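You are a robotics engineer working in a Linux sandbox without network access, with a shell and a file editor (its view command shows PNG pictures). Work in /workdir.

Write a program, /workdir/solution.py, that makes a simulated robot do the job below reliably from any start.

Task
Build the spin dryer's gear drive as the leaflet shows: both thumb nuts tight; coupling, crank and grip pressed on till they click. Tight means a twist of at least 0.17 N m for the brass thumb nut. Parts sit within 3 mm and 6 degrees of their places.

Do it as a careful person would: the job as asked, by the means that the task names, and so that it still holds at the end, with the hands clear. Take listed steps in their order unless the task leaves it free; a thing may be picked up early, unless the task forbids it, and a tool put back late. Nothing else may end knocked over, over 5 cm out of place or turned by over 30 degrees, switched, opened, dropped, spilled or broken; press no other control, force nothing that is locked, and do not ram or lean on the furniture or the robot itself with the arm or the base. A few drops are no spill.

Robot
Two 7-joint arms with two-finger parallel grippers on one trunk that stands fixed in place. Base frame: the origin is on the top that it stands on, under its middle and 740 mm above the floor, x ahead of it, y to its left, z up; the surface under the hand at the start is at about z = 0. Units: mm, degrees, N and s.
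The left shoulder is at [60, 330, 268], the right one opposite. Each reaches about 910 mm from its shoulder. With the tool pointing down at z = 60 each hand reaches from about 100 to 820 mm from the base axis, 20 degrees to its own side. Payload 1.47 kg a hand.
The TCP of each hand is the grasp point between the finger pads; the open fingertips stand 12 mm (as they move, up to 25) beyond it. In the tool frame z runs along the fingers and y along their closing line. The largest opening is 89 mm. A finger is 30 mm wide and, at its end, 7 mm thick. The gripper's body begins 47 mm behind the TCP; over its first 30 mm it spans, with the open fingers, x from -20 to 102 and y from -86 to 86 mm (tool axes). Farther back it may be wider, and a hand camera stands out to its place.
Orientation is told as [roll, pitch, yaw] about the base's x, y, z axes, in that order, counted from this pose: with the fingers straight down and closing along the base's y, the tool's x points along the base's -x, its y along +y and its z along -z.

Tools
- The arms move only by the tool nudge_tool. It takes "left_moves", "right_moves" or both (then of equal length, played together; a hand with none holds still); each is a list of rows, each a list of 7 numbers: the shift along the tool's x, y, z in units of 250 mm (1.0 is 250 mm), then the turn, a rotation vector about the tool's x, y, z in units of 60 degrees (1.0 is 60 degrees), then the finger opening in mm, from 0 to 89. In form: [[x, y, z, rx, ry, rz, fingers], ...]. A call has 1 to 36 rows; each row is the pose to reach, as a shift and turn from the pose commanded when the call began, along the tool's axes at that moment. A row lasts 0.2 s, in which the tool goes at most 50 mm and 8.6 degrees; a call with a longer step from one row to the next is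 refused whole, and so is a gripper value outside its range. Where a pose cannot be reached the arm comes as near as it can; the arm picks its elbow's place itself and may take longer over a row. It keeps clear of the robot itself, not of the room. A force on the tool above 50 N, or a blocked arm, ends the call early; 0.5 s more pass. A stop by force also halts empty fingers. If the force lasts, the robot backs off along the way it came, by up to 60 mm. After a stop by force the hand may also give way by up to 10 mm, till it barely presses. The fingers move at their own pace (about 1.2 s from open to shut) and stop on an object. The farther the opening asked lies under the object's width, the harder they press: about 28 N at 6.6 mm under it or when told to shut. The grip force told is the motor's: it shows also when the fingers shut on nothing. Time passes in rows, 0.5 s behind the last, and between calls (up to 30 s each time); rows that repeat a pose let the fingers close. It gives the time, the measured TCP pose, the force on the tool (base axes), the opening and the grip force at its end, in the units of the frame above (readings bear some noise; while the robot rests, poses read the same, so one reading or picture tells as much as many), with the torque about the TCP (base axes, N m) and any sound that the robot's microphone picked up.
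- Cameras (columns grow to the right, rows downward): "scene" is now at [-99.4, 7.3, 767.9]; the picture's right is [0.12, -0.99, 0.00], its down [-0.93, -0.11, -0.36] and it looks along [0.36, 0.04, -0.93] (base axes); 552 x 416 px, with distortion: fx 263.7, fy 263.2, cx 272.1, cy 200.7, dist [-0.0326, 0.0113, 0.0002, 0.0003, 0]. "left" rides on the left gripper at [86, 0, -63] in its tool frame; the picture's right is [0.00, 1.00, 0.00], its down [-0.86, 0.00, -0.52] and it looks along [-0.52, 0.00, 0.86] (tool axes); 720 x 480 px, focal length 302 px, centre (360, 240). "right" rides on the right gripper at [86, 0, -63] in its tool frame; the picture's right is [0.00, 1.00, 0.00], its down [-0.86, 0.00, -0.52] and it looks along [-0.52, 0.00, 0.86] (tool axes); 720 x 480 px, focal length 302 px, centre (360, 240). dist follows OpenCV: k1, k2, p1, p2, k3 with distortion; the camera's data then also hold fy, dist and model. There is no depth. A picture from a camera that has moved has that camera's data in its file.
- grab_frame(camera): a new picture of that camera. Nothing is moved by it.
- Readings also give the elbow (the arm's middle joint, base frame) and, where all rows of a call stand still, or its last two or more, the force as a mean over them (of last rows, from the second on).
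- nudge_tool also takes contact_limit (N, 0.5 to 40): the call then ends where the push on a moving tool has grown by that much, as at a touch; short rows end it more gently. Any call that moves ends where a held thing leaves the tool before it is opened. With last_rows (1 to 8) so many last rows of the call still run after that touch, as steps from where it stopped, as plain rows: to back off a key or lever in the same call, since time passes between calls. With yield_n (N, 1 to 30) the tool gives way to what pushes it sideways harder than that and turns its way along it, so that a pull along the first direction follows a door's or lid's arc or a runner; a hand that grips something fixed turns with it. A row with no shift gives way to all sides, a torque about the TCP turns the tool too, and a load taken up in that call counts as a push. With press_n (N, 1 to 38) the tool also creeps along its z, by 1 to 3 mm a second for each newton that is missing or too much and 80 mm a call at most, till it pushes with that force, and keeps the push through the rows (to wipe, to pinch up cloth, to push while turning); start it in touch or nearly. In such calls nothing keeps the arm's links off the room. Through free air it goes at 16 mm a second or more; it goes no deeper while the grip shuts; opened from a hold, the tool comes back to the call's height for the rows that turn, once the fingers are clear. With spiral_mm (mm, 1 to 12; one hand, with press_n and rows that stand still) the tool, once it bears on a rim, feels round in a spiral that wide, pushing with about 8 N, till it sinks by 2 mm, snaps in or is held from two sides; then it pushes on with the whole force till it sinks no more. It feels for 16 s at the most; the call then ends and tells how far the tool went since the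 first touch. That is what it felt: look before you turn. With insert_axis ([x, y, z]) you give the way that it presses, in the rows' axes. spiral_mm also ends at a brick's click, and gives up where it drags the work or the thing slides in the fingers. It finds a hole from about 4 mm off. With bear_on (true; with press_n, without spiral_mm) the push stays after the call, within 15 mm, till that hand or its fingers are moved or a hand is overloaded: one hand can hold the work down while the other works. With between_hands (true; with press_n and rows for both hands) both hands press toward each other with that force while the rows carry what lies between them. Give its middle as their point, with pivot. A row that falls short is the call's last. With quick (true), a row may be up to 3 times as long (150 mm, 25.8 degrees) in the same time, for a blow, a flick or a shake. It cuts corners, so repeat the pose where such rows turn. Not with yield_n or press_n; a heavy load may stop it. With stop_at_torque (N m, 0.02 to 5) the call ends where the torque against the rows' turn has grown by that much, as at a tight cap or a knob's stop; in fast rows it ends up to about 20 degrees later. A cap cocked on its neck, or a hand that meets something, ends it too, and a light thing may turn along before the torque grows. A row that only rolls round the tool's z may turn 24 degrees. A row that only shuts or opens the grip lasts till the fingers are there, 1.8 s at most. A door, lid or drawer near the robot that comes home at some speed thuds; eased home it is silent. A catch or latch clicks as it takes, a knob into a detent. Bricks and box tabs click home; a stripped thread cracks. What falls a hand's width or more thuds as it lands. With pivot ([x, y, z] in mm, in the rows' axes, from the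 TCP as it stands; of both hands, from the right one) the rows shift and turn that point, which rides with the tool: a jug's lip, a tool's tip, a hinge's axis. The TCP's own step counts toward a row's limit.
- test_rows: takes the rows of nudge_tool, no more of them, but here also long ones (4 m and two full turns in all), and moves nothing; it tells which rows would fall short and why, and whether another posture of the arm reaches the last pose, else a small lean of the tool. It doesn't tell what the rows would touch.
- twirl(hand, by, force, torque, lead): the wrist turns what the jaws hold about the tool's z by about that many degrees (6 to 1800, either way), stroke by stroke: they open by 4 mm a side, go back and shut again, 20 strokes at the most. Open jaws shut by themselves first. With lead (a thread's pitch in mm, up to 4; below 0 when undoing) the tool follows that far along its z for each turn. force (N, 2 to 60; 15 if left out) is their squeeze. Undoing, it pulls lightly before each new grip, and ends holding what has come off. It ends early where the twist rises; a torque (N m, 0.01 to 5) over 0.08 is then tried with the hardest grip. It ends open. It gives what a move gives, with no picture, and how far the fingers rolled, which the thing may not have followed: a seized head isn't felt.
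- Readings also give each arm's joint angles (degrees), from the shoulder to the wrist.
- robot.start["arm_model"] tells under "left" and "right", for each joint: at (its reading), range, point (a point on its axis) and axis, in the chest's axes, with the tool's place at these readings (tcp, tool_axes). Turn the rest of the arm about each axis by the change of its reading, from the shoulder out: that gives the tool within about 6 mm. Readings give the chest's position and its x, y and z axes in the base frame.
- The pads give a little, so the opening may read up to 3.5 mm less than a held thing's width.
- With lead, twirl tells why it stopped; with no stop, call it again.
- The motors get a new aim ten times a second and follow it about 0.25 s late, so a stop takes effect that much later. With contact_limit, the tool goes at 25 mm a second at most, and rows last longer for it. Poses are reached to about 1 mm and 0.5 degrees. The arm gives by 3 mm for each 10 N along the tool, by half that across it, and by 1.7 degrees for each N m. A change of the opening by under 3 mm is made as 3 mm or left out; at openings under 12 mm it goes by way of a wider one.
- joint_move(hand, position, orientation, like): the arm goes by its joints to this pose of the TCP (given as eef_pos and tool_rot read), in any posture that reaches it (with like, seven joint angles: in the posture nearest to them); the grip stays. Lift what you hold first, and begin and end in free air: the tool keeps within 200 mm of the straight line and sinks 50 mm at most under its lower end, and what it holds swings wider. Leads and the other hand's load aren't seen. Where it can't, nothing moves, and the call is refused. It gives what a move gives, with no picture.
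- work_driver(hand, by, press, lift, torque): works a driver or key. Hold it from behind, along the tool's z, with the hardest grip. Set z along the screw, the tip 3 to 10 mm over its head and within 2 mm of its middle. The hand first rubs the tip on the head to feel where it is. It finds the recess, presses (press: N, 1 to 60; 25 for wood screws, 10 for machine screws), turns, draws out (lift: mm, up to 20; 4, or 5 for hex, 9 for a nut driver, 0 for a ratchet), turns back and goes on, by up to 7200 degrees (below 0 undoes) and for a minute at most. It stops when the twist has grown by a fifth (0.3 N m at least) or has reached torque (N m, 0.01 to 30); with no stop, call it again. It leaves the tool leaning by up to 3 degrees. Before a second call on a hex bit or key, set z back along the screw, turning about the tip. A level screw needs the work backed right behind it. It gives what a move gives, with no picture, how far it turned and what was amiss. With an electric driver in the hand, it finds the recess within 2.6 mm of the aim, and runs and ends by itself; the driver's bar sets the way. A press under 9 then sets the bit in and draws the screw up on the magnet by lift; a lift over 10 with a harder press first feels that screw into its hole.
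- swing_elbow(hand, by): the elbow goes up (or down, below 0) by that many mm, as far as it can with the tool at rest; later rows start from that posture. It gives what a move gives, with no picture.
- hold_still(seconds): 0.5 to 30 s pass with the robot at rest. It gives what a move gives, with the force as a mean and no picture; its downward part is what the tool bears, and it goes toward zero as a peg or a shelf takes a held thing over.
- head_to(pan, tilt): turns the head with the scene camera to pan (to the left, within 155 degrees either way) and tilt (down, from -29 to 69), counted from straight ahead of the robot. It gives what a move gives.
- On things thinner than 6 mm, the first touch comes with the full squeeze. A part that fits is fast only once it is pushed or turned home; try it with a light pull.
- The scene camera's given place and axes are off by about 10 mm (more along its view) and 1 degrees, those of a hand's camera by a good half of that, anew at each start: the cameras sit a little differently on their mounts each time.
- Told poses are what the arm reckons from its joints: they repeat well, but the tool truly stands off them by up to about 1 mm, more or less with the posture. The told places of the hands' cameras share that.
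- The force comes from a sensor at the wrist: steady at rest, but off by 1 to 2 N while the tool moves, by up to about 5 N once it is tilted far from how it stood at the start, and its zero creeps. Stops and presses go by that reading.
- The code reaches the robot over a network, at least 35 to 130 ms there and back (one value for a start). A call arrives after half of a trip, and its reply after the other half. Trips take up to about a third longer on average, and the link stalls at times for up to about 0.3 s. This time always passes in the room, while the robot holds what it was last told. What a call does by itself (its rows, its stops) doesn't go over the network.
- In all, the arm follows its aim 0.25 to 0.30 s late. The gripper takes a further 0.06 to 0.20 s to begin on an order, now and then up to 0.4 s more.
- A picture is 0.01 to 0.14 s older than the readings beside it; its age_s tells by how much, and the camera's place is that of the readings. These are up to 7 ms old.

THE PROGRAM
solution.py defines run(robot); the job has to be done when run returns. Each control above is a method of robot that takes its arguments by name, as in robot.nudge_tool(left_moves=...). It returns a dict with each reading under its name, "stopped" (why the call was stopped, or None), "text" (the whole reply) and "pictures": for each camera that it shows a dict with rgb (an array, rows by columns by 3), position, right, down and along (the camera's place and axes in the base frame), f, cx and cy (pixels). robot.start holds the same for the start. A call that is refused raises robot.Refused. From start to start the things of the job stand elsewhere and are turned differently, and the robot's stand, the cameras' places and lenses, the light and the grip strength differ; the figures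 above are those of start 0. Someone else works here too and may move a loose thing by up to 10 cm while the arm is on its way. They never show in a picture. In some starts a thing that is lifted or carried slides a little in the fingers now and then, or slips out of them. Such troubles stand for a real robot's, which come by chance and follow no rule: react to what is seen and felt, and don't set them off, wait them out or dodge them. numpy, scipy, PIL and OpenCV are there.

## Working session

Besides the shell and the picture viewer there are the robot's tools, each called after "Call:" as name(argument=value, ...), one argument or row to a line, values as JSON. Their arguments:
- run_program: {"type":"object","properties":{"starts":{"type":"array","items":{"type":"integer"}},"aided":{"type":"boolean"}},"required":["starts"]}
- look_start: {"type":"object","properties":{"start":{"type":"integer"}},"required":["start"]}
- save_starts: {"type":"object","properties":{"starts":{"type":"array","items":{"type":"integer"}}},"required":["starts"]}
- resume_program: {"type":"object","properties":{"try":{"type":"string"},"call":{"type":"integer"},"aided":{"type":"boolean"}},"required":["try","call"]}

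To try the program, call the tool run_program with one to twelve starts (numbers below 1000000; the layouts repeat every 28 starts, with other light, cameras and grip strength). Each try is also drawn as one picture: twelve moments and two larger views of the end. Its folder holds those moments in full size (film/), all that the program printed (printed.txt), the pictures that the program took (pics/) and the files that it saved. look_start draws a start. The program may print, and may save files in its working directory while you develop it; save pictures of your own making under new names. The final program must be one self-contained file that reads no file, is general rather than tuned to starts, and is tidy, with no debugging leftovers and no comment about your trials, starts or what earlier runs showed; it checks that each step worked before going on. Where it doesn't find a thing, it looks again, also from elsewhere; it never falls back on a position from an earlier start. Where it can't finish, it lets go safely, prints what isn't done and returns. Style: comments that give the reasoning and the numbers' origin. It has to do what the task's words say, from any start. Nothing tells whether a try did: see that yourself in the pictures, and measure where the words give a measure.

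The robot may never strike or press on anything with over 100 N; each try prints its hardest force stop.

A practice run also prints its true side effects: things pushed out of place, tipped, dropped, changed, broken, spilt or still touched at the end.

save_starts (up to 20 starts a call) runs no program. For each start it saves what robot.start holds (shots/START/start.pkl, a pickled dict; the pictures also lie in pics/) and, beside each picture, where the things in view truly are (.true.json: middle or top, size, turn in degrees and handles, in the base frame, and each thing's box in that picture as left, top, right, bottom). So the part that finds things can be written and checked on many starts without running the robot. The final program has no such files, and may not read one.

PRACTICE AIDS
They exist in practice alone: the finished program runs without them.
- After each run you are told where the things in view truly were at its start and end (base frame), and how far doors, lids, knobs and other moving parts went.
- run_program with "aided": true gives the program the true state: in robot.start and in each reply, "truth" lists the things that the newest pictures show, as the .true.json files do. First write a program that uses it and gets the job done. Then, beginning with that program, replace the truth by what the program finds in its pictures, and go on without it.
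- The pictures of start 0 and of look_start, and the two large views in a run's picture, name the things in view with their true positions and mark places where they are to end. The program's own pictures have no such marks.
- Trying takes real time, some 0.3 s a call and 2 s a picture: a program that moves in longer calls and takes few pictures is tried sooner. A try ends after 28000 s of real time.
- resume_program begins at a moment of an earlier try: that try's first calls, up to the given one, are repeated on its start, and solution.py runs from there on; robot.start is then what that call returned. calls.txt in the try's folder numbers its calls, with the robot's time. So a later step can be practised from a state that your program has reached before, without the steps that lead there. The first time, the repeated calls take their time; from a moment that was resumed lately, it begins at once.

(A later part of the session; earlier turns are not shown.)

Call:
run_program(
  starts=[112,113,114,115,116,117,118,119,120,121],
)

```text
start 112: the program ran to its end; ended at 1069 s after 504 calls; force stops 0; side effects: none; picture: runs/037_start112/film.png
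truly, at the start (base frame, mm): red pinion middle [354.0, 391.0, 28.0], turned 146.0 degrees; white double gear middle [301.0, 190.0, 16.0], turned 124.0 degrees; black spacer middle [138.0, 193.0, 7.0], turned 121.0 degrees; yellow crank gear middle [236.0, 384.0, 31.0], turned 52.0 degrees; silver bridge plate middle [215.0, -46.0, 18.0], turned -96.0 degrees; brass thumb nut middle [139.0, 134.0, 7.0], turned -155.0 degrees; brass thumb nut middle [102.0, 18.0, 7.0], turned 108.0 degrees; green coupling middle [327.0, 48.0, 8.0], turned -68.0 degrees; grey crank middle [37.0, 119.0, 11.0], turned 80.0 degrees; black crank grip middle [281.0, -231.0, 11.0], turned -77.0 degrees; gear drive leaflet middle [499.0, 139.0, 133.0], turned -85.0 degrees; bridge rest middle [214.0, -48.0, 7.0], turned -96.0 degrees; yellow spares bin middle [489.0, 737.0, 35.0], turned -93.0 degrees; yellow spares bin middle [269.0, 751.0, 35.0], turned -88.0 degrees
truly, at the end (base frame, mm): red pinion middle [208.0, 152.0, 40.0], turned -145.0 degrees; white double gear middle [210.0, 185.0, 28.0], turned 5.0 degrees; yellow crank gear middle [210.0, 223.0, 54.0], turned 89.0 degrees; silver bridge plate middle [210.0, 192.0, 48.0], turned -91.0 degrees; brass thumb nut middle [208.0, 104.0, 58.0], turned -45.0 degrees; brass thumb nut middle [211.0, 280.0, 58.0], turned -14.0 degrees; green coupling middle [208.0, 152.0, 68.0], turned 113.0 degrees; grey crank middle [210.0, 255.0, 92.0], turned -91.0 degrees; black crank grip middle [211.0, 287.0, 103.0], turned 173.0 degrees; gear drive leaflet middle [499.0, 139.0, 133.0], turned -85.0 degrees; bridge rest middle [214.0, -49.0, 7.0], turned -96.0 degrees
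the white double gear is not where it was
The gear drive is built.

start 113: the program ran to its end; ended at 861 s after 414 calls; force stops 0; side effects: none; picture: runs/037_start113/film.png
truly, at the start (base frame, mm): red pinion middle [210.0, 21.0, 28.0], turned 56.0 degrees; white double gear middle [392.0, -36.0, 16.0], turned -170.0 degrees; black spacer middle [493.0, -64.0, 7.0], turned -14.0 degrees; yellow crank gear middle [209.0, -224.0, 31.0], turned -54.0 degrees; silver bridge plate middle [458.0, -390.0, 18.0], turned -115.0 degrees; brass thumb nut middle [223.0, -70.0, 7.0], turned -159.0 degrees; brass thumb nut middle [402.0, -582.0, 7.0], turned -51.0 degrees; green coupling middle [308.0, -539.0, 8.0], turned 175.0 degrees; grey crank middle [223.0, -392.0, 11.0], turned 142.0 degrees; black crank grip middle [245.0, -672.0, 11.0], turned -25.0 degrees; gear drive leaflet middle [646.0, -358.0, 133.0], turned -86.0 degrees
truly, at the end (base frame, mm): red pinion middle [348.0, -308.0, 40.0], turned 40.0 degrees; white double gear middle [347.0, -274.0, 28.0], turned -102.0 degrees; yellow crank gear middle [345.0, -238.0, 54.0], turned 147.0 degrees; silver bridge plate middle [347.0, -268.0, 48.0], turned -87.0 degrees; brass thumb nut middle [342.0, -180.0, 59.0], turned -123.0 degrees; brass thumb nut middle [351.0, -356.0, 58.0], turned -108.0 degrees; green coupling middle [348.0, -308.0, 68.0], turned -63.0 degrees; grey crank middle [344.0, -207.0, 93.0], turned -89.0 degrees; black crank grip middle [344.0, -175.0, 104.0], turned 49.0 degrees; bridge rest middle [457.0, -393.0, 7.0], turned -115.0 degrees; yellow spares bin middle [586.0, 296.0, 35.0], turned -89.0 degrees; gear drive leaflet middle [646.0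, -358.0, 133.0], turned -86.0 degrees; yellow spares bin middle [366.0, 294.0, 35.0], turned -84.0 degrees
the white double gear is not where it was
the black crank grip lies otherwise than it seemed
The gear drive is built.

start 114: the program ran to its end; ended at 1178 s after 535 calls; force stops 0; side effects: none; picture: runs/037_start114/film.png
truly, at the start (base frame, mm): white double gear middle [398.0, -92.0, 16.0], turned 24.0 degrees; black spacer middle [399.0, -8.0, 7.0], turned -98.0 degrees; yellow crank gear middle [235.0, 43.0, 31.0], turned 91.0 degrees; silver bridge plate middle [289.0, -434.0, 18.0], turned -93.0 degrees; brass thumb nut middle [360.0, -279.0, 7.0], turned 177.0 degrees; brass thumb nut middle [332.0, -189.0, 7.0], turned 67.0 degrees; green coupling middle [211.0, -325.0, 8.0], turned -1.0 degrees; grey crank middle [96.0, -83.0, 11.0], turned -78.0 degrees; black crank grip middle [170.0, -147.0, 11.0], turned 3.0 degrees; gear drive leaflet middle [576.0, -123.0, 133.0], turned -96.0 degrees; bridge rest middle [289.0, -436.0, 7.0], turned -93.0 degrees; yellow spares bin middle [461.0, -752.0, 35.0], turned -96.0 degrees; yellow spares bin middle [241.0, -744.0, 35.0], turned -102.0 degrees
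truly, at the end (base frame, mm): red pinion middle [250.0, -210.0, 40.0], turned -62.0 degrees; white double gear middle [254.0, -177.0, 28.0], turned -75.0 degrees; yellow crank gear middle [259.0, -141.0, 54.0], turned -35.0 degrees; silver bridge plate middle [254.0, -171.0, 48.0], turned -97.0 degrees; brass thumb nut middle [244.0, -258.0, 58.0], turned -49.0 degrees; brass thumb nut middle [266.0, -83.0, 58.0], turned 26.0 degrees; green coupling middle [250.0, -210.0, 67.0], turned 63.0 degrees; grey crank middle [262.0, -110.0, 93.0], turned -95.0 degrees; black crank grip middle [264.0, -78.0, 104.0], turned -113.0 degrees; gear drive leaflet middle [576.0, -123.0, 133.0], turned -96.0 degrees; yellow spares bin middle [594.0, 340.0, 35.0], turned -99.0 degrees; bridge rest middle [289.0, -437.0, 7.0], turned -93.0 degrees
the red pinion slipped out of the fingers
the right arm did not get there: stopped (right hand): the held thing left the tool; the commanded pose is now the measured one
the red pinion slipped out of the fingers
the grey crank slipped out of the fingers
The gear drive is built.

start 115: the program ran to its end; ended at 1157 s after 539 calls; force stops 0; side effects: none; picture: runs/037_start115/film.png
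truly, at the start (base frame, mm): red pinion middle [104.0, -87.0, 28.0], turned -59.0 degrees; white double gear middle [179.0, 375.0, 16.0], turned -85.0 degrees; black spacer middle [170.0, 32.0, 7.0], turned 162.0 degrees; yellow crank gear middle [173.0, 263.0, 31.0], turned 106.0 degrees; silver bridge plate middle [310.0, -170.0, 18.0], turned -73.0 degrees; brass thumb nut middle [347.0, 98.0, 7.0], turned 168.0 degrees; brass thumb nut middle [245.0, -263.0, 7.0], turned 166.0 degrees; green coupling middle [116.0, 6.0, 8.0], turned 25.0 degrees; grey crank middle [187.0, -111.0, 11.0], turned -50.0 degrees; black crank grip middle [314.0, -323.0, 11.0], turned -93.0 degrees; bridge rest middle [311.0, -173.0, 7.0], turned -73.0 degrees; gear drive leaflet middle [550.0, 77.0, 133.0], turned -76.0 degrees; yellow spares bin middle [377.0, -507.0, 35.0], turned -87.0 degrees; yellow spares bin middle [592.0, -455.0, 35.0], turned -81.0 degrees
truly, at the end (base frame, mm): red pinion middle [241.0, 9.0, 40.0], turned 101.0 degrees; white double gear middle [236.0, 42.0, 28.0], turned 55.0 degrees; yellow crank gear middle [230.0, 79.0, 54.0], turned -79.0 degrees; silver bridge plate middle [236.0, 49.0, 48.0], turned -81.0 degrees; brass thumb nut middle [222.0, 135.0, 58.0], turned -117.0 degrees; brass thumb nut middle [248.0, -39.0, 58.0], turned -155.0 degrees; green coupling middle [241.0, 9.0, 67.0], turned -34.0 degrees; grey crank middle [227.0, 110.0, 92.0], turned -84.0 degrees; black crank grip middle [223.0, 142.0, 103.0], turned -114.0 degrees; gear drive leaflet middle [550.0, 77.0, 133.0], turned -76.0 degrees; bridge rest middle [310.0, -173.0, 7.0], turned -73.0 degrees
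the grey crank slipped out of the fingers
the black crank grip lies otherwise than it seemed
the left arm did not get there: stopped (left hand): the held thing left the tool; the commanded pose is now the measured one
the black crank grip slipped out of the fingers
The gear drive is built.

start 116: the program ran to its end; ended at 953 s after 445 calls; force stops 0; side effects: none; picture: runs/037_start116/film.png
truly, at the start (base frame, mm): red pinion middle [446.0, 369.0, 28.0], turned 42.0 degrees; white double gear middle [231.0, 366.0, 16.0], turned 25.0 degrees; black spacer middle [290.0, 500.0, 7.0], turned 34.0 degrees; yellow crank gear middle [400.0, 487.0, 31.0], turned -23.0 degrees; silver bridge plate middle [463.0, -4.0, 18.0], turned -60.0 degrees; brass thumb nut middle [238.0, 120.0, 7.0], turned 34.0 degrees; brass thumb nut middle [214.0, -64.0, 7.0], turned 106.0 degrees; green coupling middle [389.0, 166.0, 8.0], turned 68.0 degrees; grey crank middle [206.0, 218.0, 11.0], turned 7.0 degrees; black crank grip middle [87.0, -112.0, 11.0], turned -95.0 degrees; bridge rest middle [464.0, -6.0, 7.0], turned -60.0 degrees; gear drive leaflet middle [640.0, 313.0, 133.0], turned -87.0 degrees; yellow spares bin middle [425.0, 812.0, 35.0], turned -93.0 degrees; yellow spares bin middle [643.0, 781.0, 35.0], turned -98.0 degrees
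truly, at the end (base frame, mm): red pinion middle [317.0, 220.0, 40.0], turned -96.0 degrees; white double gear middle [321.0, 253.0, 28.0], turned -177.0 degrees; yellow crank gear middle [324.0, 289.0, 54.0], turned 143.0 degrees; silver bridge plate middle [321.0, 259.0, 48.0], turned -95.0 degrees; brass thumb nut middle [313.0, 172.0, 58.0], turned 47.0 degrees; brass thumb nut middle [330.0, 347.0, 58.0], turned 146.0 degrees; green coupling middle [317.0, 220.0, 67.0], turned 73.0 degrees; grey crank middle [328.0, 320.0, 93.0], turned -97.0 degrees; black crank grip middle [331.0, 351.0, 105.0], turned -31.0 degrees; gear drive leaflet middle [640.0, 313.0, 133.0], turned -87.0 degrees; bridge rest middle [464.0, -6.0, 7.0], turned -60.0 degrees; yellow spares bin middle [547.0, -315.0, 35.0], turned -95.0 degrees
the black crank grip lies otherwise than it seemed
The gear drive is built.

start 117: the program ran to its end; ended at 1019 s after 456 calls; force stops 0; side effects: none; picture: runs/037_start117/film.png
truly, at the start (base frame, mm): red pinion middle [438.0, -415.0, 28.0], turned -49.0 degrees; white double gear middle [300.0, -89.0, 16.0], turned -114.0 degrees; black spacer middle [146.0, -248.0, 7.0], turned 68.0 degrees; yellow crank gear middle [150.0, -18.0, 31.0], turned 109.0 degrees; silver bridge plate middle [354.0, -552.0, 18.0], turned -95.0 degrees; brass thumb nut middle [440.0, -124.0, 7.0], turned -138.0 degrees; grey crank middle [277.0, -191.0, 11.0], turned 1.0 degrees; black crank grip middle [389.0, -366.0, 11.0], turned 173.0 degrees; gear drive leaflet middle [617.0, -417.0, 133.0], turned -96.0 degrees; bridge rest middle [354.0, -554.0, 7.0], turned -95.0 degrees; yellow spares bin middle [368.0, 259.0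, 35.0], turned -87.0 degrees; yellow spares bin middle [588.0, 251.0, 35.0], turned -92.0 degrees
truly, at the end (base frame, mm): white double gear middle [321.0, -307.0, 28.0], turned 17.0 degrees; yellow crank gear middle [321.0, -270.0, 54.0], turned -145.0 degrees; silver bridge plate middle [320.0, -300.0, 48.0], turned -90.0 degrees; brass thumb nut middle [321.0, -213.0, 58.0], turned -11.0 degrees; brass thumb nut middle [321.0, -389.0, 58.0], turned -78.0 degrees; green coupling middle [321.0, -341.0, 67.0], turned -177.0 degrees; grey crank middle [320.0, -238.0, 92.0], turned -88.0 degrees; black crank grip middle [319.0, -206.0, 103.0], turned -70.0 degrees; yellow spares bin middle [588.0, 251.0, 35.0], turned -92.0 degrees; gear drive leaflet middle [617.0, -417.0, 133.0], turned -96.0 degrees; bridge rest middle [354.0, -554.0, 7.0], turned -95.0 degrees; yellow spares bin middle [368.0, 259.0, 35.0], turned -87.0 degrees
the left arm finds no free way
the grey crank slipped out of the fingers
the black crank grip is not where it was
The gear drive is built.

start 118: the program ran to its end; ended at 909 s after 409 calls; force stops 0; side effects: none; picture: runs/037_start118/film.png
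truly, at the start (base frame, mm): red pinion middle [395.0, -112.0, 28.0], turned 104.0 degrees; white double gear middle [28.0, -88.0, 16.0], turned 80.0 degrees; black spacer middle [77.0, 112.0, 7.0], turned 45.0 degrees; yellow crank gear middle [274.0, 232.0, 31.0], turned 157.0 degrees; silver bridge plate middle [352.0, -272.0, 18.0], turned -98.0 degrees; brass thumb nut middle [236.0, -315.0, 7.0], turned 0.0 degrees; brass thumb nut middle [489.0, -273.0, 7.0], turned 137.0 degrees; green coupling middle [206.0, -76.0, 8.0], turned -167.0 degrees; grey crank middle [386.0, -3.0, 11.0], turned -166.0 degrees; black crank grip middle [142.0, -230.0, 11.0], turned -10.0 degrees; gear drive leaflet middle [561.0, 28.0, 133.0], turned -71.0 degrees; bridge rest middle [352.0, -274.0, 7.0], turned -98.0 degrees; yellow spares bin middle [483.0, -601.0, 35.0], turned -82.0 degrees; yellow spares bin middle [692.0, -530.0, 35.0], turned -76.0 degrees
truly, at the end (base frame, mm): white double gear middle [293.0, -67.0, 28.0], turned 128.0 degrees; yellow crank gear middle [285.0, -30.0, 54.0], turned -85.0 degrees; silver bridge plate middle [292.0, -60.0, 48.0], turned -76.0 degrees; brass thumb nut middle [312.0, -146.0, 58.0], turned 92.0 degrees; brass thumb nut middle [271.0, 25.0, 58.0], turned -28.0 degrees; green coupling middle [301.0, -99.0, 68.0], turned 139.0 degrees; grey crank middle [279.0, 1.0, 92.0], turned -79.0 degrees; black crank grip middle [273.0, 33.0, 103.0], turned -152.0 degrees; yellow spares bin middle [426.0, 537.0, 35.0], turned -79.0 degrees; yellow spares bin middle [210.0, 496.0, 35.0], turned -74.0 degrees; gear drive leaflet middle [561.0, 28.0, 133.0], turned -71.0 degrees; bridge rest middle [352.0, -274.0, 7.0], turned -97.0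 degrees
the white double gear is not where it was
The gear drive is built.

start 119: the program ran to its end; ended at 1034 s after 468 calls; force stops 0; side effects: none; picture: runs/037_start119/film.png
truly, at the start (base frame, mm): red pinion middle [453.0, -376.0, 28.0], turned 99.0 degrees; white double gear middle [187.0, -297.0, 16.0], turned 117.0 degrees; black spacer middle [256.0, -160.0, 7.0], turned 86.0 degrees; yellow crank gear middle [332.0, -124.0, 31.0], turned 112.0 degrees; silver bridge plate middle [352.0, -523.0, 18.0], turned -81.0 degrees; brass thumb nut middle [440.0, -297.0, 7.0], turned 103.0 degrees; brass thumb nut middle [227.0, -487.0, 7.0], turned -173.0 degrees; green coupling middle [387.0, -653.0, 8.0], turned -91.0 degrees; grey crank middle [217.0, -414.0, 11.0], turned 173.0 degrees; black crank grip middle [128.0, -476.0, 11.0], turned 50.0 degrees; yellow spares bin middle [543.0, 266.0, 35.0], turned -88.0 degrees; yellow spares bin middle [323.0, 260.0, 35.0], turned -83.0 degrees
truly, at the end (base frame, mm): red pinion middle [316.0, -342.0, 40.0], turned -171.0 degrees; white double gear middle [314.0, -309.0, 28.0], turned 168.0 degrees; yellow crank gear middle [311.0, -271.0, 54.0], turned -150.0 degrees; silver bridge plate middle [313.0, -301.0, 48.0], turned -86.0 degrees; brass thumb nut middle [320.0, -390.0, 58.0], turned -144.0 degrees; brass thumb nut middle [307.0, -214.0, 58.0], turned -109.0 degrees; green coupling middle [316.0, -341.0, 67.0], turned -16.0 degrees; grey crank middle [309.0, -239.0, 92.0], turned -87.0 degrees; black crank grip middle [307.0, -207.0, 103.0], turned -33.0 degrees; gear drive leaflet middle [605.0, -403.0, 133.0], turned -90.0 degrees; bridge rest middle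 [353.0, -525.0, 7.0], turned -81.0 degrees; yellow spares bin middle [543.0, 266.0, 35.0], turned -88.0 degrees
the right arm did not get there: stopped (right hand): the held thing left the tool; the commanded pose is now the measured one
the yellow crank gear slipped out of the fingers
the grey crank slipped out of the fingers
The gear drive is built.

start 120: the program ran to its end; ended at 919 s after 406 calls; force stops 0; side effects: none; picture: runs/037_start120/film.png
truly, at the start (base frame, mm): red pinion middle [315.0, -53.0, 28.0], turned 169.0 degrees; white double gear middle [163.0, -172.0, 16.0], turned -6.0 degrees; black spacer middle [259.0, -133.0, 7.0], turned -90.0 degrees; yellow crank gear middle [209.0, -9.0, 31.0], turned 87.0 degrees; silver bridge plate middle [425.0, -512.0, 18.0], turned -79.0 degrees; brass thumb nut middle [438.0, -217.0, 7.0], turned 67.0 degrees; brass thumb nut middle [220.0, -275.0, 7.0], turned -42.0 degrees; green coupling middle [504.0, -490.0, 8.0], turned -13.0 degrees; grey crank middle [209.0, -444.0, 11.0], turned 45.0 degrees; black crank grip middle [259.0, -337.0, 11.0], turned 123.0 degrees; bridge rest middle [426.0, -514.0, 7.0], turned -79.0 degrees; gear drive leaflet middle [645.0, -299.0, 133.0], turned -84.0 degrees; yellow spares bin middle [273.0, 288.0, 35.0], turned -76.0 degrees
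truly, at the end (base frame, mm): white double gear middle [334.0, -277.0, 28.0], turned 48.0 degrees; black spacer middle [326.0, -242.0, 17.0], turned -32.0 degrees; yellow crank gear middle [326.0, -242.0, 54.0], turned -139.0 degrees; silver bridge plate middle [332.0, -272.0, 48.0], turned -79.0 degrees; brass thumb nut middle [315.0, -185.0, 58.0], turned 79.0 degrees; brass thumb nut middle [349.0, -358.0, 58.0], turned -5.0 degrees; green coupling middle [340.0, -310.0, 67.0], turned 32.0 degrees; grey crank middle [320.0, -212.0, 93.0], turned -79.0 degrees; black crank grip middle [314.0, -181.0, 105.0], turned 21.0 degrees; gear drive leaflet middle [645.0, -299.0, 133.0], turned -84.0 degrees; yellow spares bin middle [490.0, 321.0, 35.0], turned -81.0 degrees; bridge rest middle [426.0, -514.0, 7.0], turned -79.0 degrees; yellow spares bin middle [273.0, 288.0, 35.0], turned -76.0 degrees
The gear drive is built.

start 121: the program ran to its end; ended at 933 s after 449 calls; force stops 0; side effects: none; picture: runs/037_start121/film.png
truly, at the start (base frame, mm): red pinion middle [262.0, -372.0, 28.0], turned -16.0 degrees; white double gear middle [154.0, -92.0, 16.0], turned -147.0 degrees; black spacer middle [399.0, -270.0, 7.0], turned 6.0 degrees; yellow crank gear middle [321.0, -51.0, 31.0], turned -40.0 degrees; silver bridge plate middle [345.0, -508.0, 18.0], turned -83.0 degrees; brass thumb nut middle [218.0, -322.0, 7.0], turned 52.0 degrees; brass thumb nut middle [251.0, -552.0, 7.0], turned 134.0 degrees; green coupling middle [370.0, -656.0, 8.0], turned 66.0 degrees; grey crank middle [188.0, -406.0, 11.0], turned -138.0 degrees; black crank grip middle [398.0, -346.0, 11.0], turned 108.0 degrees; gear drive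 leaflet middle [599.0, -296.0, 133.0], turned -74.0 degrees; yellow spares bin middle [516.0, 303.0, 35.0], turned -86.0 degrees; yellow spares bin middle [296.0, 291.0, 35.0], turned -81.0 degrees
truly, at the end (base frame, mm): red pinion middle [307.0, -311.0, 40.0], turned 142.0 degrees; white double gear middle [303.0, -278.0, 28.0], turned -31.0 degrees; yellow crank gear middle [300.0, -241.0, 54.0], turned 98.0 degrees; silver bridge plate middle [303.0, -272.0, 48.0], turned -84.0 degrees; brass thumb nut middle [294.0, -184.0, 58.0], turned 111.0 degrees; brass thumb nut middle [312.0, -359.0, 58.0], turned -159.0 degrees; green coupling middle [307.0, -311.0, 67.0], turned -134.0 degrees; grey crank middle [297.0, -211.0, 93.0], turned -84.0 degrees; black crank grip middle [294.0, -179.0, 105.0], turned -72.0 degrees; bridge rest middle [346.0, -511.0, 7.0], turned -83.0 degrees; gear drive leaflet middle [599.0, -296.0, 133.0], turned -74.0 degrees
the black crank grip lies otherwise than it seemed
The gear drive is built.
```

View /workdir/runs/037_start114/film.png

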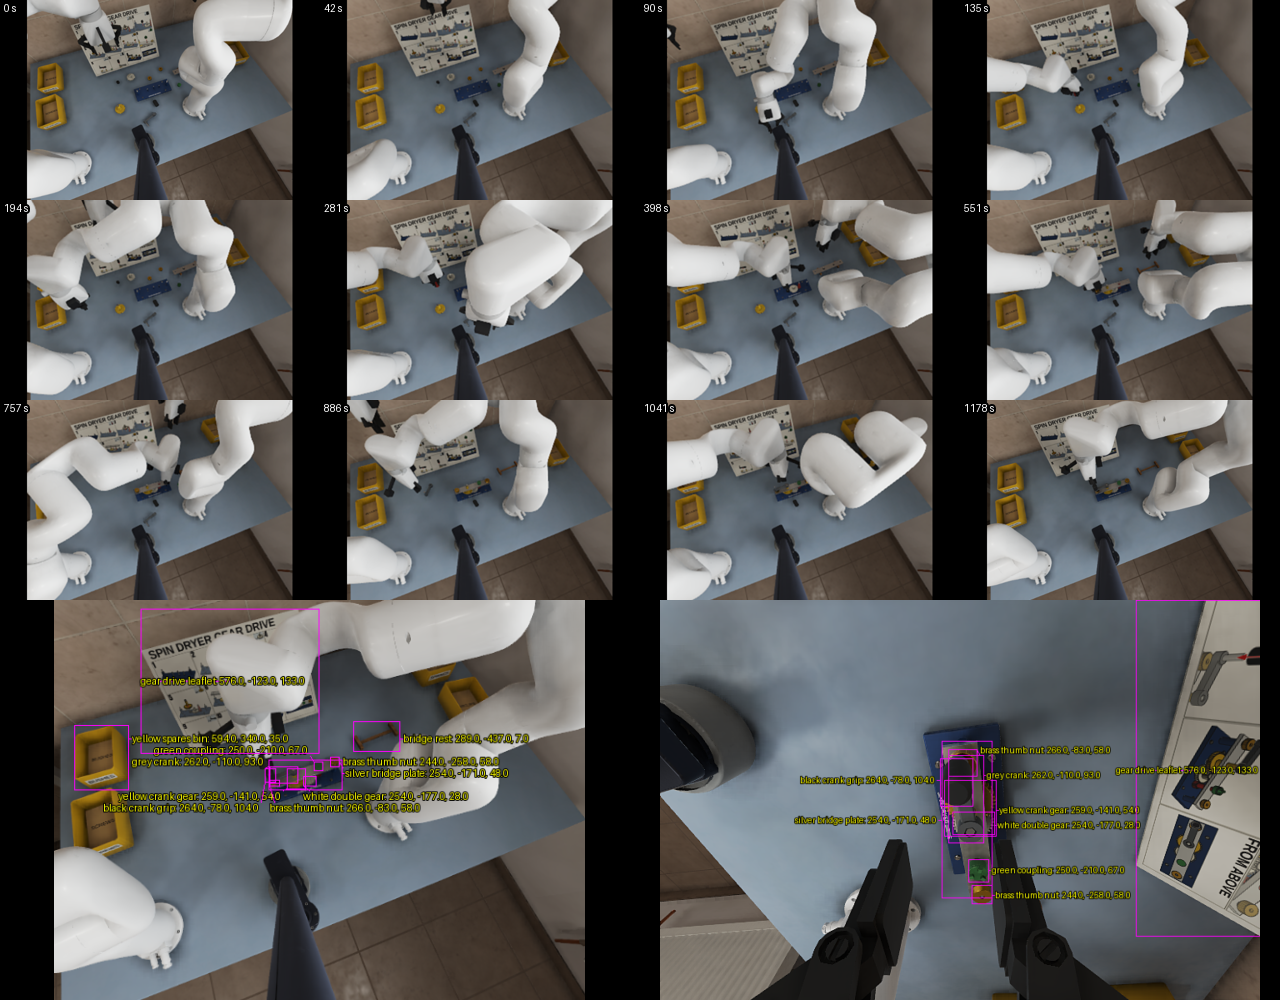

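```bash
cd /workdir; cat /tmp/p4.out; ls runs/037_start114; head -5 runs/037_start114/calls.txt | cut -c1-300; grep -n -i "twirl\|heard\|left the tool" runs/037_start114/calls.txt | cut -c1-260 | head -30; df -h /workdir | tail -1
```

```text
0 |pi l9 M11 |wh r26 M26 |sp r23 M15 |ye l20/25 r25 M26 |br r14 M26 |nu l16/25 r17 M16 s168 |nu r19 M15 s168 |co l15 M12 |cr r3/34 r15 M26 |gr r19/55 r14 M22 52s
the right arm finds no free way
1 |pi r16 M16 |wh r20 M18 |sp r22 M8 |ye l19 M11 |br r17 M20 |nu r16 M13 s168 |nu r12 M13 s168 |co r12 M23 |cr r13/55 r13 M25 |gr r26/55 r18 M26 28s
2 |pi |wh r18 M13 |sp l20 M13 |ye r19 M18 |br r14 M14 |nu l26 M15 s168 |nu l17 M16 s168 |co l13 M26 |cr r1/90 r23/41 r21 M19 |gr l23/111 r26/62 r19 M26 116s
4 |pi l16 M16 |wh l19/25 l16 M17 |sp l12 M8 |ye l18 M17 |br l24 M17 |nu l16 M11 s168 |nu l11 M13 s168 |co l14 M19 |cr l24/55 l18 M18 |gr l26/83 l26/69 l22 M20 125s
5 |pi r16 M15 |wh r16 M15 |sp l14/25 l13 M15 |ye r16 M17 |br r16 M16 |nu r12 M12 s168 |nu r17 M10 s168 |co r23/25 r16 M16 |cr r26/55 r18 M18 |gr r26/104 r19/62 r21 M22 80s
6 |pi l26 M23 |wh l18/45 l25 M22 |sp r18 M9 |ye r26 M22 |br r14 M20 |nu r17 M14 s168 |nu l20 M16 s168 |co l17 M26 |cr l5/90 l25/55 l22 M26 |gr r16/55 r21 M26 69s
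7 |pi r16 M14 |wh r17/45 r18 M14 |sp r12 M8 |ye r17 M15 |br r15 M14 |nu r26/25 r13 M10 s168 |nu r14 M10 s168 |co r19 M15 |cr r23/55 r15 M16 |gr r17/125 r26/55 r19 M20 58s
8 |pi r16 M16 |wh r21/25 r18 M18 |sp r12 M8 |ye r17 M19 |br r17 M18 |nu r13/25 r14 M13 s168 |nu r15 M12 s168 |co r19 M19 |cr r26/55 r17 M20 |gr l4/27 r14 M23 58s
9 |pi r19/25 r17 M12 |wh r14 M13 |sp r13 M8 |ye r18 M15 |br r15 M14 |nu r12 M11 s168 |nu l18/25 r16 M9 s168 |co r18 M14 |cr r20/62 r13 M16 |gr r15/69 r19 M21 68s
10 |pi r26 M16 |wh r26 M18 |sp l14 M9 |ye r26 M21 |br l26 M21 |nu r18 M14 s168 |nu l18 M16 s168 |co r7/35 l21 M24 |cr l11/69 r24 M25 |gr r26/111 r22/69 r26 M26 87s
11 |pi r14 M16 |wh l24 M19 |sp l19 M15 |ye r19 M18 |br r14 M16 |nu l24/45 r14 M13 s168 |nu r11 M11 s168 |co r11 M17 |cr r13/48 r14 M19 |gr r3/62 r19 M23 51s
12 |pi l24 M14 |wh r16 M13 |sp l26 M15 |ye r17 M16 |br r15 M14 |nu |nu r14 M7 s168 |co r12 M13 |cr r23/55 r21 M17 |gr r10/69 r19 M23 44s
13 |pi r15 M13 |wh r15 M15 |sp l19 M15 |ye l26 M26 |br r14 M16 |nu r22/25 r15 M13 s168 |nu r13/25 r13 M8 s168 |co l24 M26 |cr r26/55 r15 M19 |gr DRAGr[35.  0.] r17/125 l20/55 r15 M25 77s
14 |pi l16 M14 |wh r16 M11 |sp r26/25 l15 M15 |ye r19 M13 |br r17 M12 |nu r14 M11 s168 |nu r22/25 r12 M5 s168 |co l15/25 l16 M12 |cr r26/55 r14 M15 |gr r26/55 r21 M20 66s
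15 |pi l11/25 l16 M26 |wh l17 M26 |sp r20 M8 |ye r20 M15 |br r11 M12 |nu l10 M15 s168 |nu l24 M16 s168 |co l19 M26 |cr l26/62 r24 M17 |gr l26/76 r26/69 r26 M25 73s
16 |pi r20/25 l26 M20 |wh r23 M18 |sp r19/25 l25 M9 |ye r20 M21 |br r17 M20 |nu r12 M13 s168 |nu r12 M12 s168 |co r16 M22 |cr l26/90 r24/62 r12 M25 |gr l23/20 r18 M26 73s
17 l1/12 <co |pi r15 M11 |wh r24/25 r17 M12 |sp l12 M15 |ye r17 M14 |br r14 M12 |nu r11 M10 s168 |nu r12 M8 s168 |co r18/25 r15 M13 |cr r26/69 r21 M15 |gr r22/55 r16 M20 63s
18 |pi l22 M26 |wh l26 M26 |sp l26 M14 |ye r17 M15 |br r14 M11 |nu l26 M16 s168 |nu l20 M16 s168 |co r18/25 l26 M26 |cr l3/90 l16/55 r18 M16 |gr l6/97 r26/62 r18 M25 67s
19 |pi l21 M17 |wh r21 M19 |sp l19 M8 |ye l10/45 r17/45 r23 M23 |br l26 M20 |nu r22 M15 s168 |nu r18 M13 s168 |co l26 M23 |cr r11/90 r19/41 r18 M26 |gr l17/90 r25/69 r26 M26 63s
20 |pi r19 M16 |wh r24 M18 |sp r17 M10 |ye r18/25 r26 M22 |br l24 M20 |nu r18 M15 s168 |nu l1/25 l20 M15 s168 |co r19 M23 |cr l23/90 l26/55 r17 M25 |gr l8/20 r18 M26 57s
21 |pi l18/25 r14 M16 |wh r17 M18 |sp r16/45 l10 M13 |ye r26/45 r19 M19 |br r16 M18 |nu r17 M13 s168 |nu r12 M12 s168 |co r12 M19 |cr r8/41 r16 M20 |gr r26/62 r26 M24 56s
22 |pi l26/25 l21 M20 |wh r24/25 r26/25 l26/25 l17 M19 |sp r12 M9 |ye r22 M22 |br l26 M21 |nu r11 M14 s168 |nu r12 M13 s168 |co l26 M24 |cr l23/90 r19/41 l23/25 r23/25 r20 FAIL |gr r22/90 r17/69 r26 M26 84s
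23 |pi r23 M19 |wh l16 M18 |sp r26 M13 |ye l15 M21 |br l26 M20 |nu l16 M11 s168 |nu l15 M13 s168 |co r16 M24 |cr l18/69 l26/25 l20 M23 |gr l26/83 l16/69 l24 M21 52s
24 r11/104 <gr |pi r23 M16 |wh r26/25 r19 M18 |sp l26 M9 |ye r24 M21 |br l25/25 l26 M20 |nu r16 M14 s168 |nu l15 M16 s168 |co l23 M25 |cr r15/55 l16 M25 |gr r26/62 r26 M26 58s
25 |pi r22 M18 |wh r20 M21 |sp r13 M12 |ye l17 M19 |br l26 M20 |nu r26 M16 s168 |nu l14 M13 s168 |co l26 M22 |cr l9/104 l17/55 l26 M20 |gr r15/69 r19 M26 40s
26 |pi l22 M10 |wh r18 M18 |sp l17/45 l22 M15 |ye l26 M26 |br r14 M20 |nu r16 M13 s168 |nu r15 M13 s168 |co r21 M23 |cr |gr l9/69 r17 M26 45s
27 |pi l21/25 r18 M12 |wh r26/25 r16 M12 |sp r14 M7 |ye r17 M13 |br r18 M13 |nu l19 M15 s168 |nu r12 M9 s168 |co r13 M14 |cr r23/55 r14 M15 |gr r26/55 r18 M18 46s
calls.txt
film
film.png
pics
printed.txt
solution.py
1 2.3 s nudge_tool
2 3.8 s nudge_tool
3 9.4 s joint_move
4 9.6 s grab_frame
5 18.2 s joint_move
281:281 627.5 s twirl
337:337 775.8 s twirl
/dev/vda        252G   12G   70G  15% /
```

Call:
run_program(
  starts=[122,123,124,125,126,127,128,129,130],
)

```text
start 122: the program ran to its end; ended at 1112 s after 484 calls; force stops 0; side effects: none; picture: runs/038_start122/film.png
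truly, at the start (base frame, mm): red pinion middle [210.0, 269.0, 28.0], turned -87.0 degrees; white double gear middle [345.0, 128.0, 16.0], turned -82.0 degrees; black spacer middle [218.0, -164.0, 7.0], turned -145.0 degrees; yellow crank gear middle [202.0, 201.0, 31.0], turned 18.0 degrees; silver bridge plate middle [252.0, -290.0, 18.0], turned -96.0 degrees; brass thumb nut middle [391.0, -108.0, 7.0], turned 70.0 degrees; brass thumb nut middle [138.0, 116.0, 7.0], turned 87.0 degrees; green coupling middle [164.0, -370.0, 8.0], turned 168.0 degrees; grey crank middle [59.0, -114.0, 11.0], turned -26.0 degrees; black crank grip middle [152.0, 60.0, 11.0], turned -115.0 degrees; gear drive leaflet middle [545.0, -105.0, 133.0], turned -104.0 degrees; bridge rest middle [252.0, -292.0, 7.0], turned -96.0 degrees
truly, at the end (base frame, mm): red pinion middle [224.0, -53.0, 40.0], turned 113.0 degrees; white double gear middle [229.0, -20.0, 28.0], turned -34.0 degrees; yellow crank gear middle [234.0, 17.0, 54.0], turned -159.0 degrees; silver bridge plate middle [230.0, -13.0, 48.0], turned -98.0 degrees; brass thumb nut middle [218.0, -100.0, 58.0], turned -101.0 degrees; brass thumb nut middle [242.0, 74.0, 59.0], turned 168.0 degrees; green coupling middle [224.0, -53.0, 67.0], turned 38.0 degrees; grey crank middle [239.0, 48.0, 93.0], turned -99.0 degrees; black crank grip middle [244.0, 79.0, 104.0], turned 25.0 degrees; gear drive leaflet middle [545.0, -105.0, 133.0], turned -104.0 degrees; bridge rest middle [252.0, -293.0, 7.0], turned -96.0 degrees
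the silver bridge plate won't go on
The gear drive is built.

start 123: the program ran to its end; ended at 1485 s after 684 calls; force stops 0; side effects: none; picture: runs/038_start123/film.png
truly, at the start (base frame, mm): red pinion middle [382.0, -377.0, 28.0], turned -57.0 degrees; white double gear middle [175.0, -173.0, 16.0], turned -175.0 degrees; black spacer middle [273.0, -127.0, 7.0], turned -138.0 degrees; yellow crank gear middle [334.0, -28.0, 31.0], turned 134.0 degrees; silver bridge plate middle [316.0, -519.0, 18.0], turned -87.0 degrees; brass thumb nut middle [384.0, -218.0, 7.0], turned -153.0 degrees; brass thumb nut middle [190.0, -393.0, 7.0], turned 21.0 degrees; green coupling middle [205.0, -546.0, 8.0], turned 32.0 degrees; grey crank middle [30.0, -546.0, 11.0], turned 47.0 degrees; black crank grip middle [417.0, -299.0, 11.0], turned -118.0 degrees; gear drive leaflet middle [590.0, -194.0, 133.0], turned -95.0 degrees
truly, at the end (base frame, mm): red pinion middle [297.0, -309.0, 40.0], turned -87.0 degrees; white double gear middle [294.0, -277.0, 28.0], turned -152.0 degrees; yellow crank gear middle [291.0, -240.0, 54.0], turned -23.0 degrees; silver bridge plate middle [294.0, -270.0, 49.0], turned -85.0 degrees; brass thumb nut middle [286.0, -182.0, 59.0], turned 13.0 degrees; brass thumb nut middle [533.0, -752.0, 7.0], turned -95.0 degrees; green coupling middle [205.0, -546.0, 8.0], turned 32.0 degrees; grey crank middle [30.0, -546.0, 11.0], turned 47.0 degrees; black crank grip middle [417.0, -299.0, 11.0], turned -118.0 degrees; yellow spares bin middle [621.0, -805.0, 35.0], turned -79.0 degrees; yellow spares bin middle [400.0, -833.0, 35.0], turned -90.0 degrees; bridge rest middle [316.0, -522.0,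 7.0], turned -87.0 degrees
the left arm did not get there: stopped (left hand): the held thing left the tool; the commanded pose is now the measured one
the white double gear slipped out of the fingers
the right arm did not get there: stopped (right hand): the held thing left the tool; the commanded pose is now the measured one
the brass thumb nut slipped out of the fingers
the brass thumb nut slipped out of the fingers
the brass thumb nut is not where it was
no hand can get at the brass thumb nut
the brass thumb nut is not where it was
the brass thumb nut is not where it was
no hand can get at the brass thumb nut
the brass thumb nut is not where it was
no hand can get at the brass thumb nut
the right hand did not get there: stopped in row 7 (right hand): the force on the tool changed by as much as was asked; the commanded pose now lies on the row's line, as far along as the tool got
Not done: brass thumb nut, green coupling, grey crank, black crank grip, turning the crank to its place

start 124: the program ran to its end; ended at 934 s after 444 calls; force stops 0; side effects: none; picture: runs/038_start124/film.png
truly, at the start (base frame, mm): red pinion middle [225.0, -163.0, 28.0], turned -145.0 degrees; white double gear middle [337.0, -106.0, 16.0], turned 156.0 degrees; black spacer middle [408.0, -216.0, 7.0], turned -13.0 degrees; yellow crank gear middle [212.0, -26.0, 31.0], turned -113.0 degrees; silver bridge plate middle [356.0, -493.0, 18.0], turned -88.0 degrees; brass thumb nut middle [184.0, -342.0, 7.0], turned -140.0 degrees; brass thumb nut middle [421.0, -267.0, 7.0], turned 1.0 degrees; green coupling middle [388.0, -351.0, 8.0], turned 143.0 degrees; grey crank middle [206.0, -544.0, 11.0], turned -48.0 degrees; black crank grip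 middle [152.0, -190.0, 11.0], turned 122.0 degrees; yellow spares bin middle [277.0, -842.0, 35.0], turned -103.0 degrees; bridge rest middle [356.0, -496.0, 7.0], turned -88.0 degrees; gear drive leaflet middle [585.0, -284.0, 133.0], turned -99.0 degrees; yellow spares bin middle [431.0, 277.0, 35.0], turned -95.0 degrees; yellow spares bin middle [498.0, -854.0, 35.0], turned -97.0 degrees; yellow spares bin middle [647.0, 236.0, 35.0], turned -100.0 degrees
truly, at the end (base frame, mm): white double gear middle [299.0, -276.0, 28.0], turned 62.0 degrees; yellow crank gear middle [305.0, -240.0, 54.0], turned 138.0 degrees; silver bridge plate middle [300.0, -270.0, 48.0], turned -98.0 degrees; brass thumb nut middle [288.0, -357.0, 58.0], turned 103.0 degrees; brass thumb nut middle [313.0, -183.0, 58.0], turned 65.0 degrees; green coupling middle [295.0, -309.0, 67.0], turned 121.0 degrees; grey crank middle [311.0, -209.0, 93.0], turned -102.0 degrees; black crank grip middle [318.0, -178.0, 104.0], turned 133.0 degrees; gear drive leaflet middle [585.0, -284.0, 133.0], turned -99.0 degrees; bridge rest middle [356.0, -496.0, 7.0], turned -88.0 degrees; yellow spares bin middle [647.0, 236.0, 35.0], turned -100.0 degrees; yellow spares bin middle [431.0, 277.0, 35.0], turned -95.0 degrees
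the black spacer slipped out of the fingers
the brass thumb nut slipped out of the fingers
The gear drive is built.

start 125: the program ran to its end; ended at 1290 s after 568 calls; force stops 0; side effects: none; picture: runs/038_start125/film.png
truly, at the start (base frame, mm): red pinion middle [250.0, -37.0, 28.0], turned -111.0 degrees; white double gear middle [161.0, -28.0, 16.0], turned 156.0 degrees; black spacer middle [202.0, -117.0, 7.0], turned -12.0 degrees; yellow crank gear middle [187.0, -208.0, 31.0], turned -95.0 degrees; silver bridge plate middle [339.0, -507.0, 18.0], turned -112.0 degrees; brass thumb nut middle [32.0, -461.0, 7.0], turned 59.0 degrees; brass thumb nut middle [212.0, -461.0, 7.0], turned -89.0 degrees; green coupling middle [207.0, -298.0, 8.0], turned -171.0 degrees; grey crank middle [472.0, -517.0, 11.0], turned -177.0 degrees; black crank grip middle [142.0, -394.0, 11.0], turned -167.0 degrees; gear drive leaflet middle [586.0, -150.0, 133.0], turned -83.0 degrees; yellow spares bin middle [577.0, 320.0, 35.0], turned -93.0 degrees
truly, at the end (base frame, mm): white double gear middle [301.0, -233.0, 28.0], turned 131.0 degrees; yellow crank gear middle [302.0, -196.0, 54.0], turned 144.0 degrees; silver bridge plate middle [302.0, -227.0, 49.0], turned -91.0 degrees; brass thumb nut middle [303.0, -139.0, 59.0], turned 106.0 degrees; brass thumb nut middle [301.0, -315.0, 58.0], turned 2.0 degrees; green coupling middle [301.0, -267.0, 67.0], turned 65.0 degrees; grey crank middle [304.0, -165.0, 92.0], turned -93.0 degrees; black crank grip middle [306.0, -133.0, 103.0], turned 67.0 degrees; gear drive leaflet middle [586.0, -150.0, 133.0], turned -83.0 degrees; bridge rest middle [339.0, -509.0, 7.0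], turned -113.0 degrees
the black crank grip lies otherwise than it seemed
the black crank grip lies otherwise than it seemed
The gear drive is built.

start 126: the program ran to its end; ended at 964 s after 437 calls; force stops 0; side effects: none; picture: runs/038_start126/film.png
truly, at the start (base frame, mm): red pinion middle [367.0, -220.0, 28.0], turned -158.0 degrees; white double gear middle [232.0, -25.0, 16.0], turned 18.0 degrees; black spacer middle [332.0, -389.0, 7.0], turned 160.0 degrees; yellow crank gear middle [367.0, -65.0, 31.0], turned -78.0 degrees; silver bridge plate middle [397.0, -538.0, 18.0], turned -100.0 degrees; brass thumb nut middle [155.0, -505.0, 7.0], turned 53.0 degrees; brass thumb nut middle [419.0, -275.0, 7.0], turned 7.0 degrees; green coupling middle [173.0, -254.0, 8.0], turned -79.0 degrees; grey crank middle [243.0, -496.0, 11.0], turned 31.0 degrees; black crank grip middle [184.0, -598.0, 11.0], turned -99.0 degrees; gear drive leaflet middle [589.0, -147.0, 133.0], turned -89.0 degrees; yellow spares bin middle [548.0, 292.0, 35.0], turned -92.0 degrees; yellow spares bin middle [345.0, -829.0, 35.0], turned -95.0 degrees
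truly, at the end (base frame, mm): red pinion middle [282.0, -300.0, 40.0], turned 129.0 degrees; white double gear middle [281.0, -266.0, 28.0], turned -169.0 degrees; yellow crank gear middle [281.0, -229.0, 54.0], turned 35.0 degrees; silver bridge plate middle [282.0, -260.0, 48.0], turned -90.0 degrees; brass thumb nut middle [282.0, -348.0, 58.0], turned -41.0 degrees; brass thumb nut middle [281.0, -172.0, 58.0], turned -99.0 degrees; green coupling middle [282.0, -300.0, 68.0], turned -50.0 degrees; grey crank middle [281.0, -197.0, 92.0], turned -89.0 degrees; black crank grip middle [280.0, -165.0, 103.0], turned -29.0 degrees; bridge rest middle [396.0, -541.0, 7.0], turned -100.0 degrees; gear drive leaflet middle [589.0, -147.0, 133.0], turned -89.0 degrees
The gear drive is built.

start 127: the program ran to its end; ended at 1080 s after 492 calls; force stops 0; side effects: none; picture: runs/038_start127/film.png
truly, at the start (base frame, mm): red pinion middle [60.0, -65.0, 28.0], turned 105.0 degrees; white double gear middle [155.0, -41.0, 16.0], turned -80.0 degrees; black spacer middle [185.0, 128.0, 7.0], turned 46.0 degrees; yellow crank gear middle [237.0, 48.0, 31.0], turned -58.0 degrees; silver bridge plate middle [308.0, -445.0, 18.0], turned -94.0 degrees; brass thumb nut middle [333.0, -267.0, 7.0], turned 125.0 degrees; brass thumb nut middle [222.0, -345.0, 7.0], turned -7.0 degrees; green coupling middle [151.0, -133.0, 8.0], turned 123.0 degrees; grey crank middle [37.0, -147.0, 11.0], turned -117.0 degrees; black crank grip middle [335.0, -165.0, 11.0], turned -149.0 degrees; bridge rest middle [308.0, -448.0, 7.0], turned -94.0 degrees; gear drive leaflet middle [513.0, -247.0, 133.0], turned -99.0 degrees; yellow spares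 bin middle [480.0, -733.0, 35.0], turned -93.0 degrees; yellow spares bin middle [259.0, -736.0, 35.0], turned -99.0 degrees
truly, at the end (base frame, mm): white double gear middle [242.0, -169.0, 28.0], turned 58.0 degrees; yellow crank gear middle [245.0, -132.0, 54.0], turned -96.0 degrees; silver bridge plate middle [243.0, -163.0, 48.0], turned -95.0 degrees; brass thumb nut middle [236.0, -251.0, 58.0], turned -133.0 degrees; brass thumb nut middle [249.0, -75.0, 58.0], turned -62.0 degrees; green coupling middle [240.0, -203.0, 68.0], turned -178.0 degrees; grey crank middle [248.0, -101.0, 92.0], turned -96.0 degrees; black crank grip middle [251.0, -69.0, 103.0], turned 151.0 degrees; gear drive leaflet middle [513.0, -247.0, 133.0], turned -99.0 degrees; yellow spares bin middle [553.0, 365.0, 35.0], turned -96.0 degrees; bridge rest middle [308.0, -448.0, 7.0], turned -94.0 degrees
the brass thumb nut is not where it was
The gear drive is built.

start 128: the program ran to its end; ended at 952 s after 437 calls; force stops 0; side effects: none; picture: runs/038_start128/film.png
truly, at the start (base frame, mm): red pinion middle [73.0, 73.0, 28.0], turned -133.0 degrees; white double gear middle [194.0, 154.0, 16.0], turned -171.0 degrees; black spacer middle [87.0, 209.0, 7.0], turned 27.0 degrees; yellow crank gear middle [312.0, 4.0, 31.0], turned -32.0 degrees; silver bridge plate middle [446.0, -253.0, 18.0], turned -28.0 degrees; brass thumb nut middle [297.0, -369.0, 7.0], turned 28.0 degrees; brass thumb nut middle [361.0, -311.0, 7.0], turned 163.0 degrees; green coupling middle [384.0, -71.0, 8.0], turned -142.0 degrees; grey crank middle [219.0, -221.0, 11.0], turned -129.0 degrees; black crank grip middle [224.0, -322.0, 11.0], turned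 45.0 degrees; gear drive leaflet middle [497.0, 56.0, 133.0], turned -46.0 degrees; bridge rest middle [449.0, -254.0, 7.0], turned -28.0 degrees; yellow spares bin middle [631.0, -448.0, 35.0], turned -55.0 degrees
truly, at the end (base frame, mm): red pinion middle [241.0, -84.0, 40.0], turned -3.0 degrees; white double gear middle [220.0, -58.0, 28.0], turned 122.0 degrees; yellow crank gear middle [196.0, -30.0, 54.0], turned 124.0 degrees; silver bridge plate middle [215.0, -53.0, 48.0], turned -50.0 degrees; brass thumb nut middle [273.0, -121.0, 58.0], turned -35.0 degrees; brass thumb nut middle [159.0, 13.0, 58.0], turned 104.0 degrees; green coupling middle [241.0, -84.0, 67.0], turned -56.0 degrees; grey crank middle [175.0, -6.0, 92.0], turned -50.0 degrees; black crank grip middle [154.0, 19.0, 103.0], turned -5.0 degrees; gear drive leaflet middle [497.0, 56.0, 133.0], turned -46.0 degrees; bridge rest middle [448.0, -254.0, 7.0], turned -28.0 degrees
The gear drive is built.

start 129: the program ran to its end; ended at 1083 s after 494 calls; force stops 0; side effects: none; picture: runs/038_start129/film.png
truly, at the start (base frame, mm): red pinion middle [357.0, -116.0, 28.0], turned 17.0 degrees; white double gear middle [177.0, -151.0, 16.0], turned -145.0 degrees; black spacer middle [212.0, -335.0, 7.0], turned -13.0 degrees; yellow crank gear middle [273.0, -136.0, 31.0], turned 157.0 degrees; silver bridge plate middle [330.0, -507.0, 18.0], turned -64.0 degrees; brass thumb nut middle [390.0, -350.0, 7.0], turned 32.0 degrees; brass thumb nut middle [202.0, -566.0, 7.0], turned -66.0 degrees; green coupling middle [165.0, -335.0, 8.0], turned -128.0 degrees; grey crank middle [295.0, -689.0, 11.0], turned -88.0 degrees; black crank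 grip middle [107.0, -524.0, 11.0], turned -3.0 degrees; yellow spares bin middle [317.0, -881.0, 35.0], turned -99.0 degrees; gear drive leaflet middle [542.0, -366.0, 133.0], turned -93.0 degrees; yellow spares bin middle [385.0, 247.0, 35.0], turned -91.0 degrees
truly, at the end (base frame, mm): red pinion middle [294.0, -348.0, 40.0], turned -101.0 degrees; white double gear middle [296.0, -315.0, 28.0], turned -114.0 degrees; black spacer middle [298.0, -279.0, 17.0], turned 33.0 degrees; yellow crank gear middle [298.0, -278.0, 54.0], turned 85.0 degrees; silver bridge plate middle [296.0, -308.0, 48.0], turned -94.0 degrees; brass thumb nut middle [290.0, -396.0, 58.0], turned 92.0 degrees; brass thumb nut middle [302.0, -221.0, 58.0], turned -11.0 degrees; green coupling middle [294.0, -348.0, 67.0], turned -113.0 degrees; grey crank middle [301.0, -246.0, 92.0], turned -95.0 degrees; black crank grip middle [304.0, -214.0, 103.0], turned -21.0 degrees; yellow spares bin middle [604.0, 221.0, 35.0], turned -96.0 degrees; gear drive leaflet middle [542.0, -366.0, 133.0], turned -93.0 degrees; bridge rest middle [331.0, -509.0, 7.0], turned -64.0 degrees; yellow spares bin middle [385.0, 247.0, 35.0], turned -91.0 degrees
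the left hand did not get there: stopped in row 2 (left hand): the force on the tool changed by as much as was asked; the commanded pose now lies on the row's line, as far along as the tool got
the right arm finds no free way
the right hand did not get there: stopped in row 17 (right hand): the force on the tool changed by as much as was asked; the commanded pose now lies on the row's line, as far along as the tool got
the black crank grip is not where it was
The gear drive is built.

start 130: the program ran to its end; ended at 1098 s after 512 calls; force stops 0; side effects: none; picture: runs/038_start130/film.png
truly, at the start (base frame, mm): red pinion middle [444.0, -92.0, 28.0], turned -112.0 degrees; white double gear middle [411.0, -215.0, 16.0], turned 129.0 degrees; black spacer middle [393.0, -125.0, 7.0], turned 154.0 degrees; yellow crank gear middle [243.0, -25.0, 31.0], turned -114.0 degrees; silver bridge plate middle [333.0, -438.0, 18.0], turned -115.0 degrees; brass thumb nut middle [119.0, -155.0, 7.0], turned -99.0 degrees; brass thumb nut middle [325.0, -164.0, 7.0], turned -52.0 degrees; green coupling middle [189.0, -448.0, 8.0], turned 81.0 degrees; grey crank middle [142.0, -234.0, 11.0], turned 90.0 degrees; black crank grip middle [194.0, -348.0, 11.0], turned -176.0 degrees; gear drive leaflet middle [576.0, -244.0, 133.0], turned -97.0 degrees; bridge rest middle [332.0, -440.0, 7.0], turned -115.0 degrees; yellow spares bin middle [614.0, 290.0, 35.0], turned -102.0 degrees; yellow spares bin middle [399.0, 337.0, 35.0], turned -97.0 degrees
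truly, at the end (base frame, mm): red pinion middle [249.0, -246.0, 40.0], turned 83.0 degrees; white double gear middle [254.0, -213.0, 28.0], turned 145.0 degrees; yellow crank gear middle [261.0, -177.0, 54.0], turned -162.0 degrees; silver bridge plate middle [256.0, -207.0, 48.0], turned -100.0 degrees; brass thumb nut middle [240.0, -293.0, 58.0], turned 134.0 degrees; brass thumb nut middle [270.0, -120.0, 58.0], turned 142.0 degrees; green coupling middle [249.0, -246.0, 68.0], turned -44.0 degrees; grey crank middle [268.0, -146.0, 93.0], turned -102.0 degrees; black crank grip middle [274.0, -115.0, 104.0], turned -162.0 degrees; gear drive leaflet middle [576.0, -244.0, 133.0], turned -97.0 degrees; bridge rest middle [332.0, -440.0, 7.0], turned -114.0 degrees
the black crank grip lies otherwise than it seemed
the black crank grip is not where it was
The gear drive is built.
```

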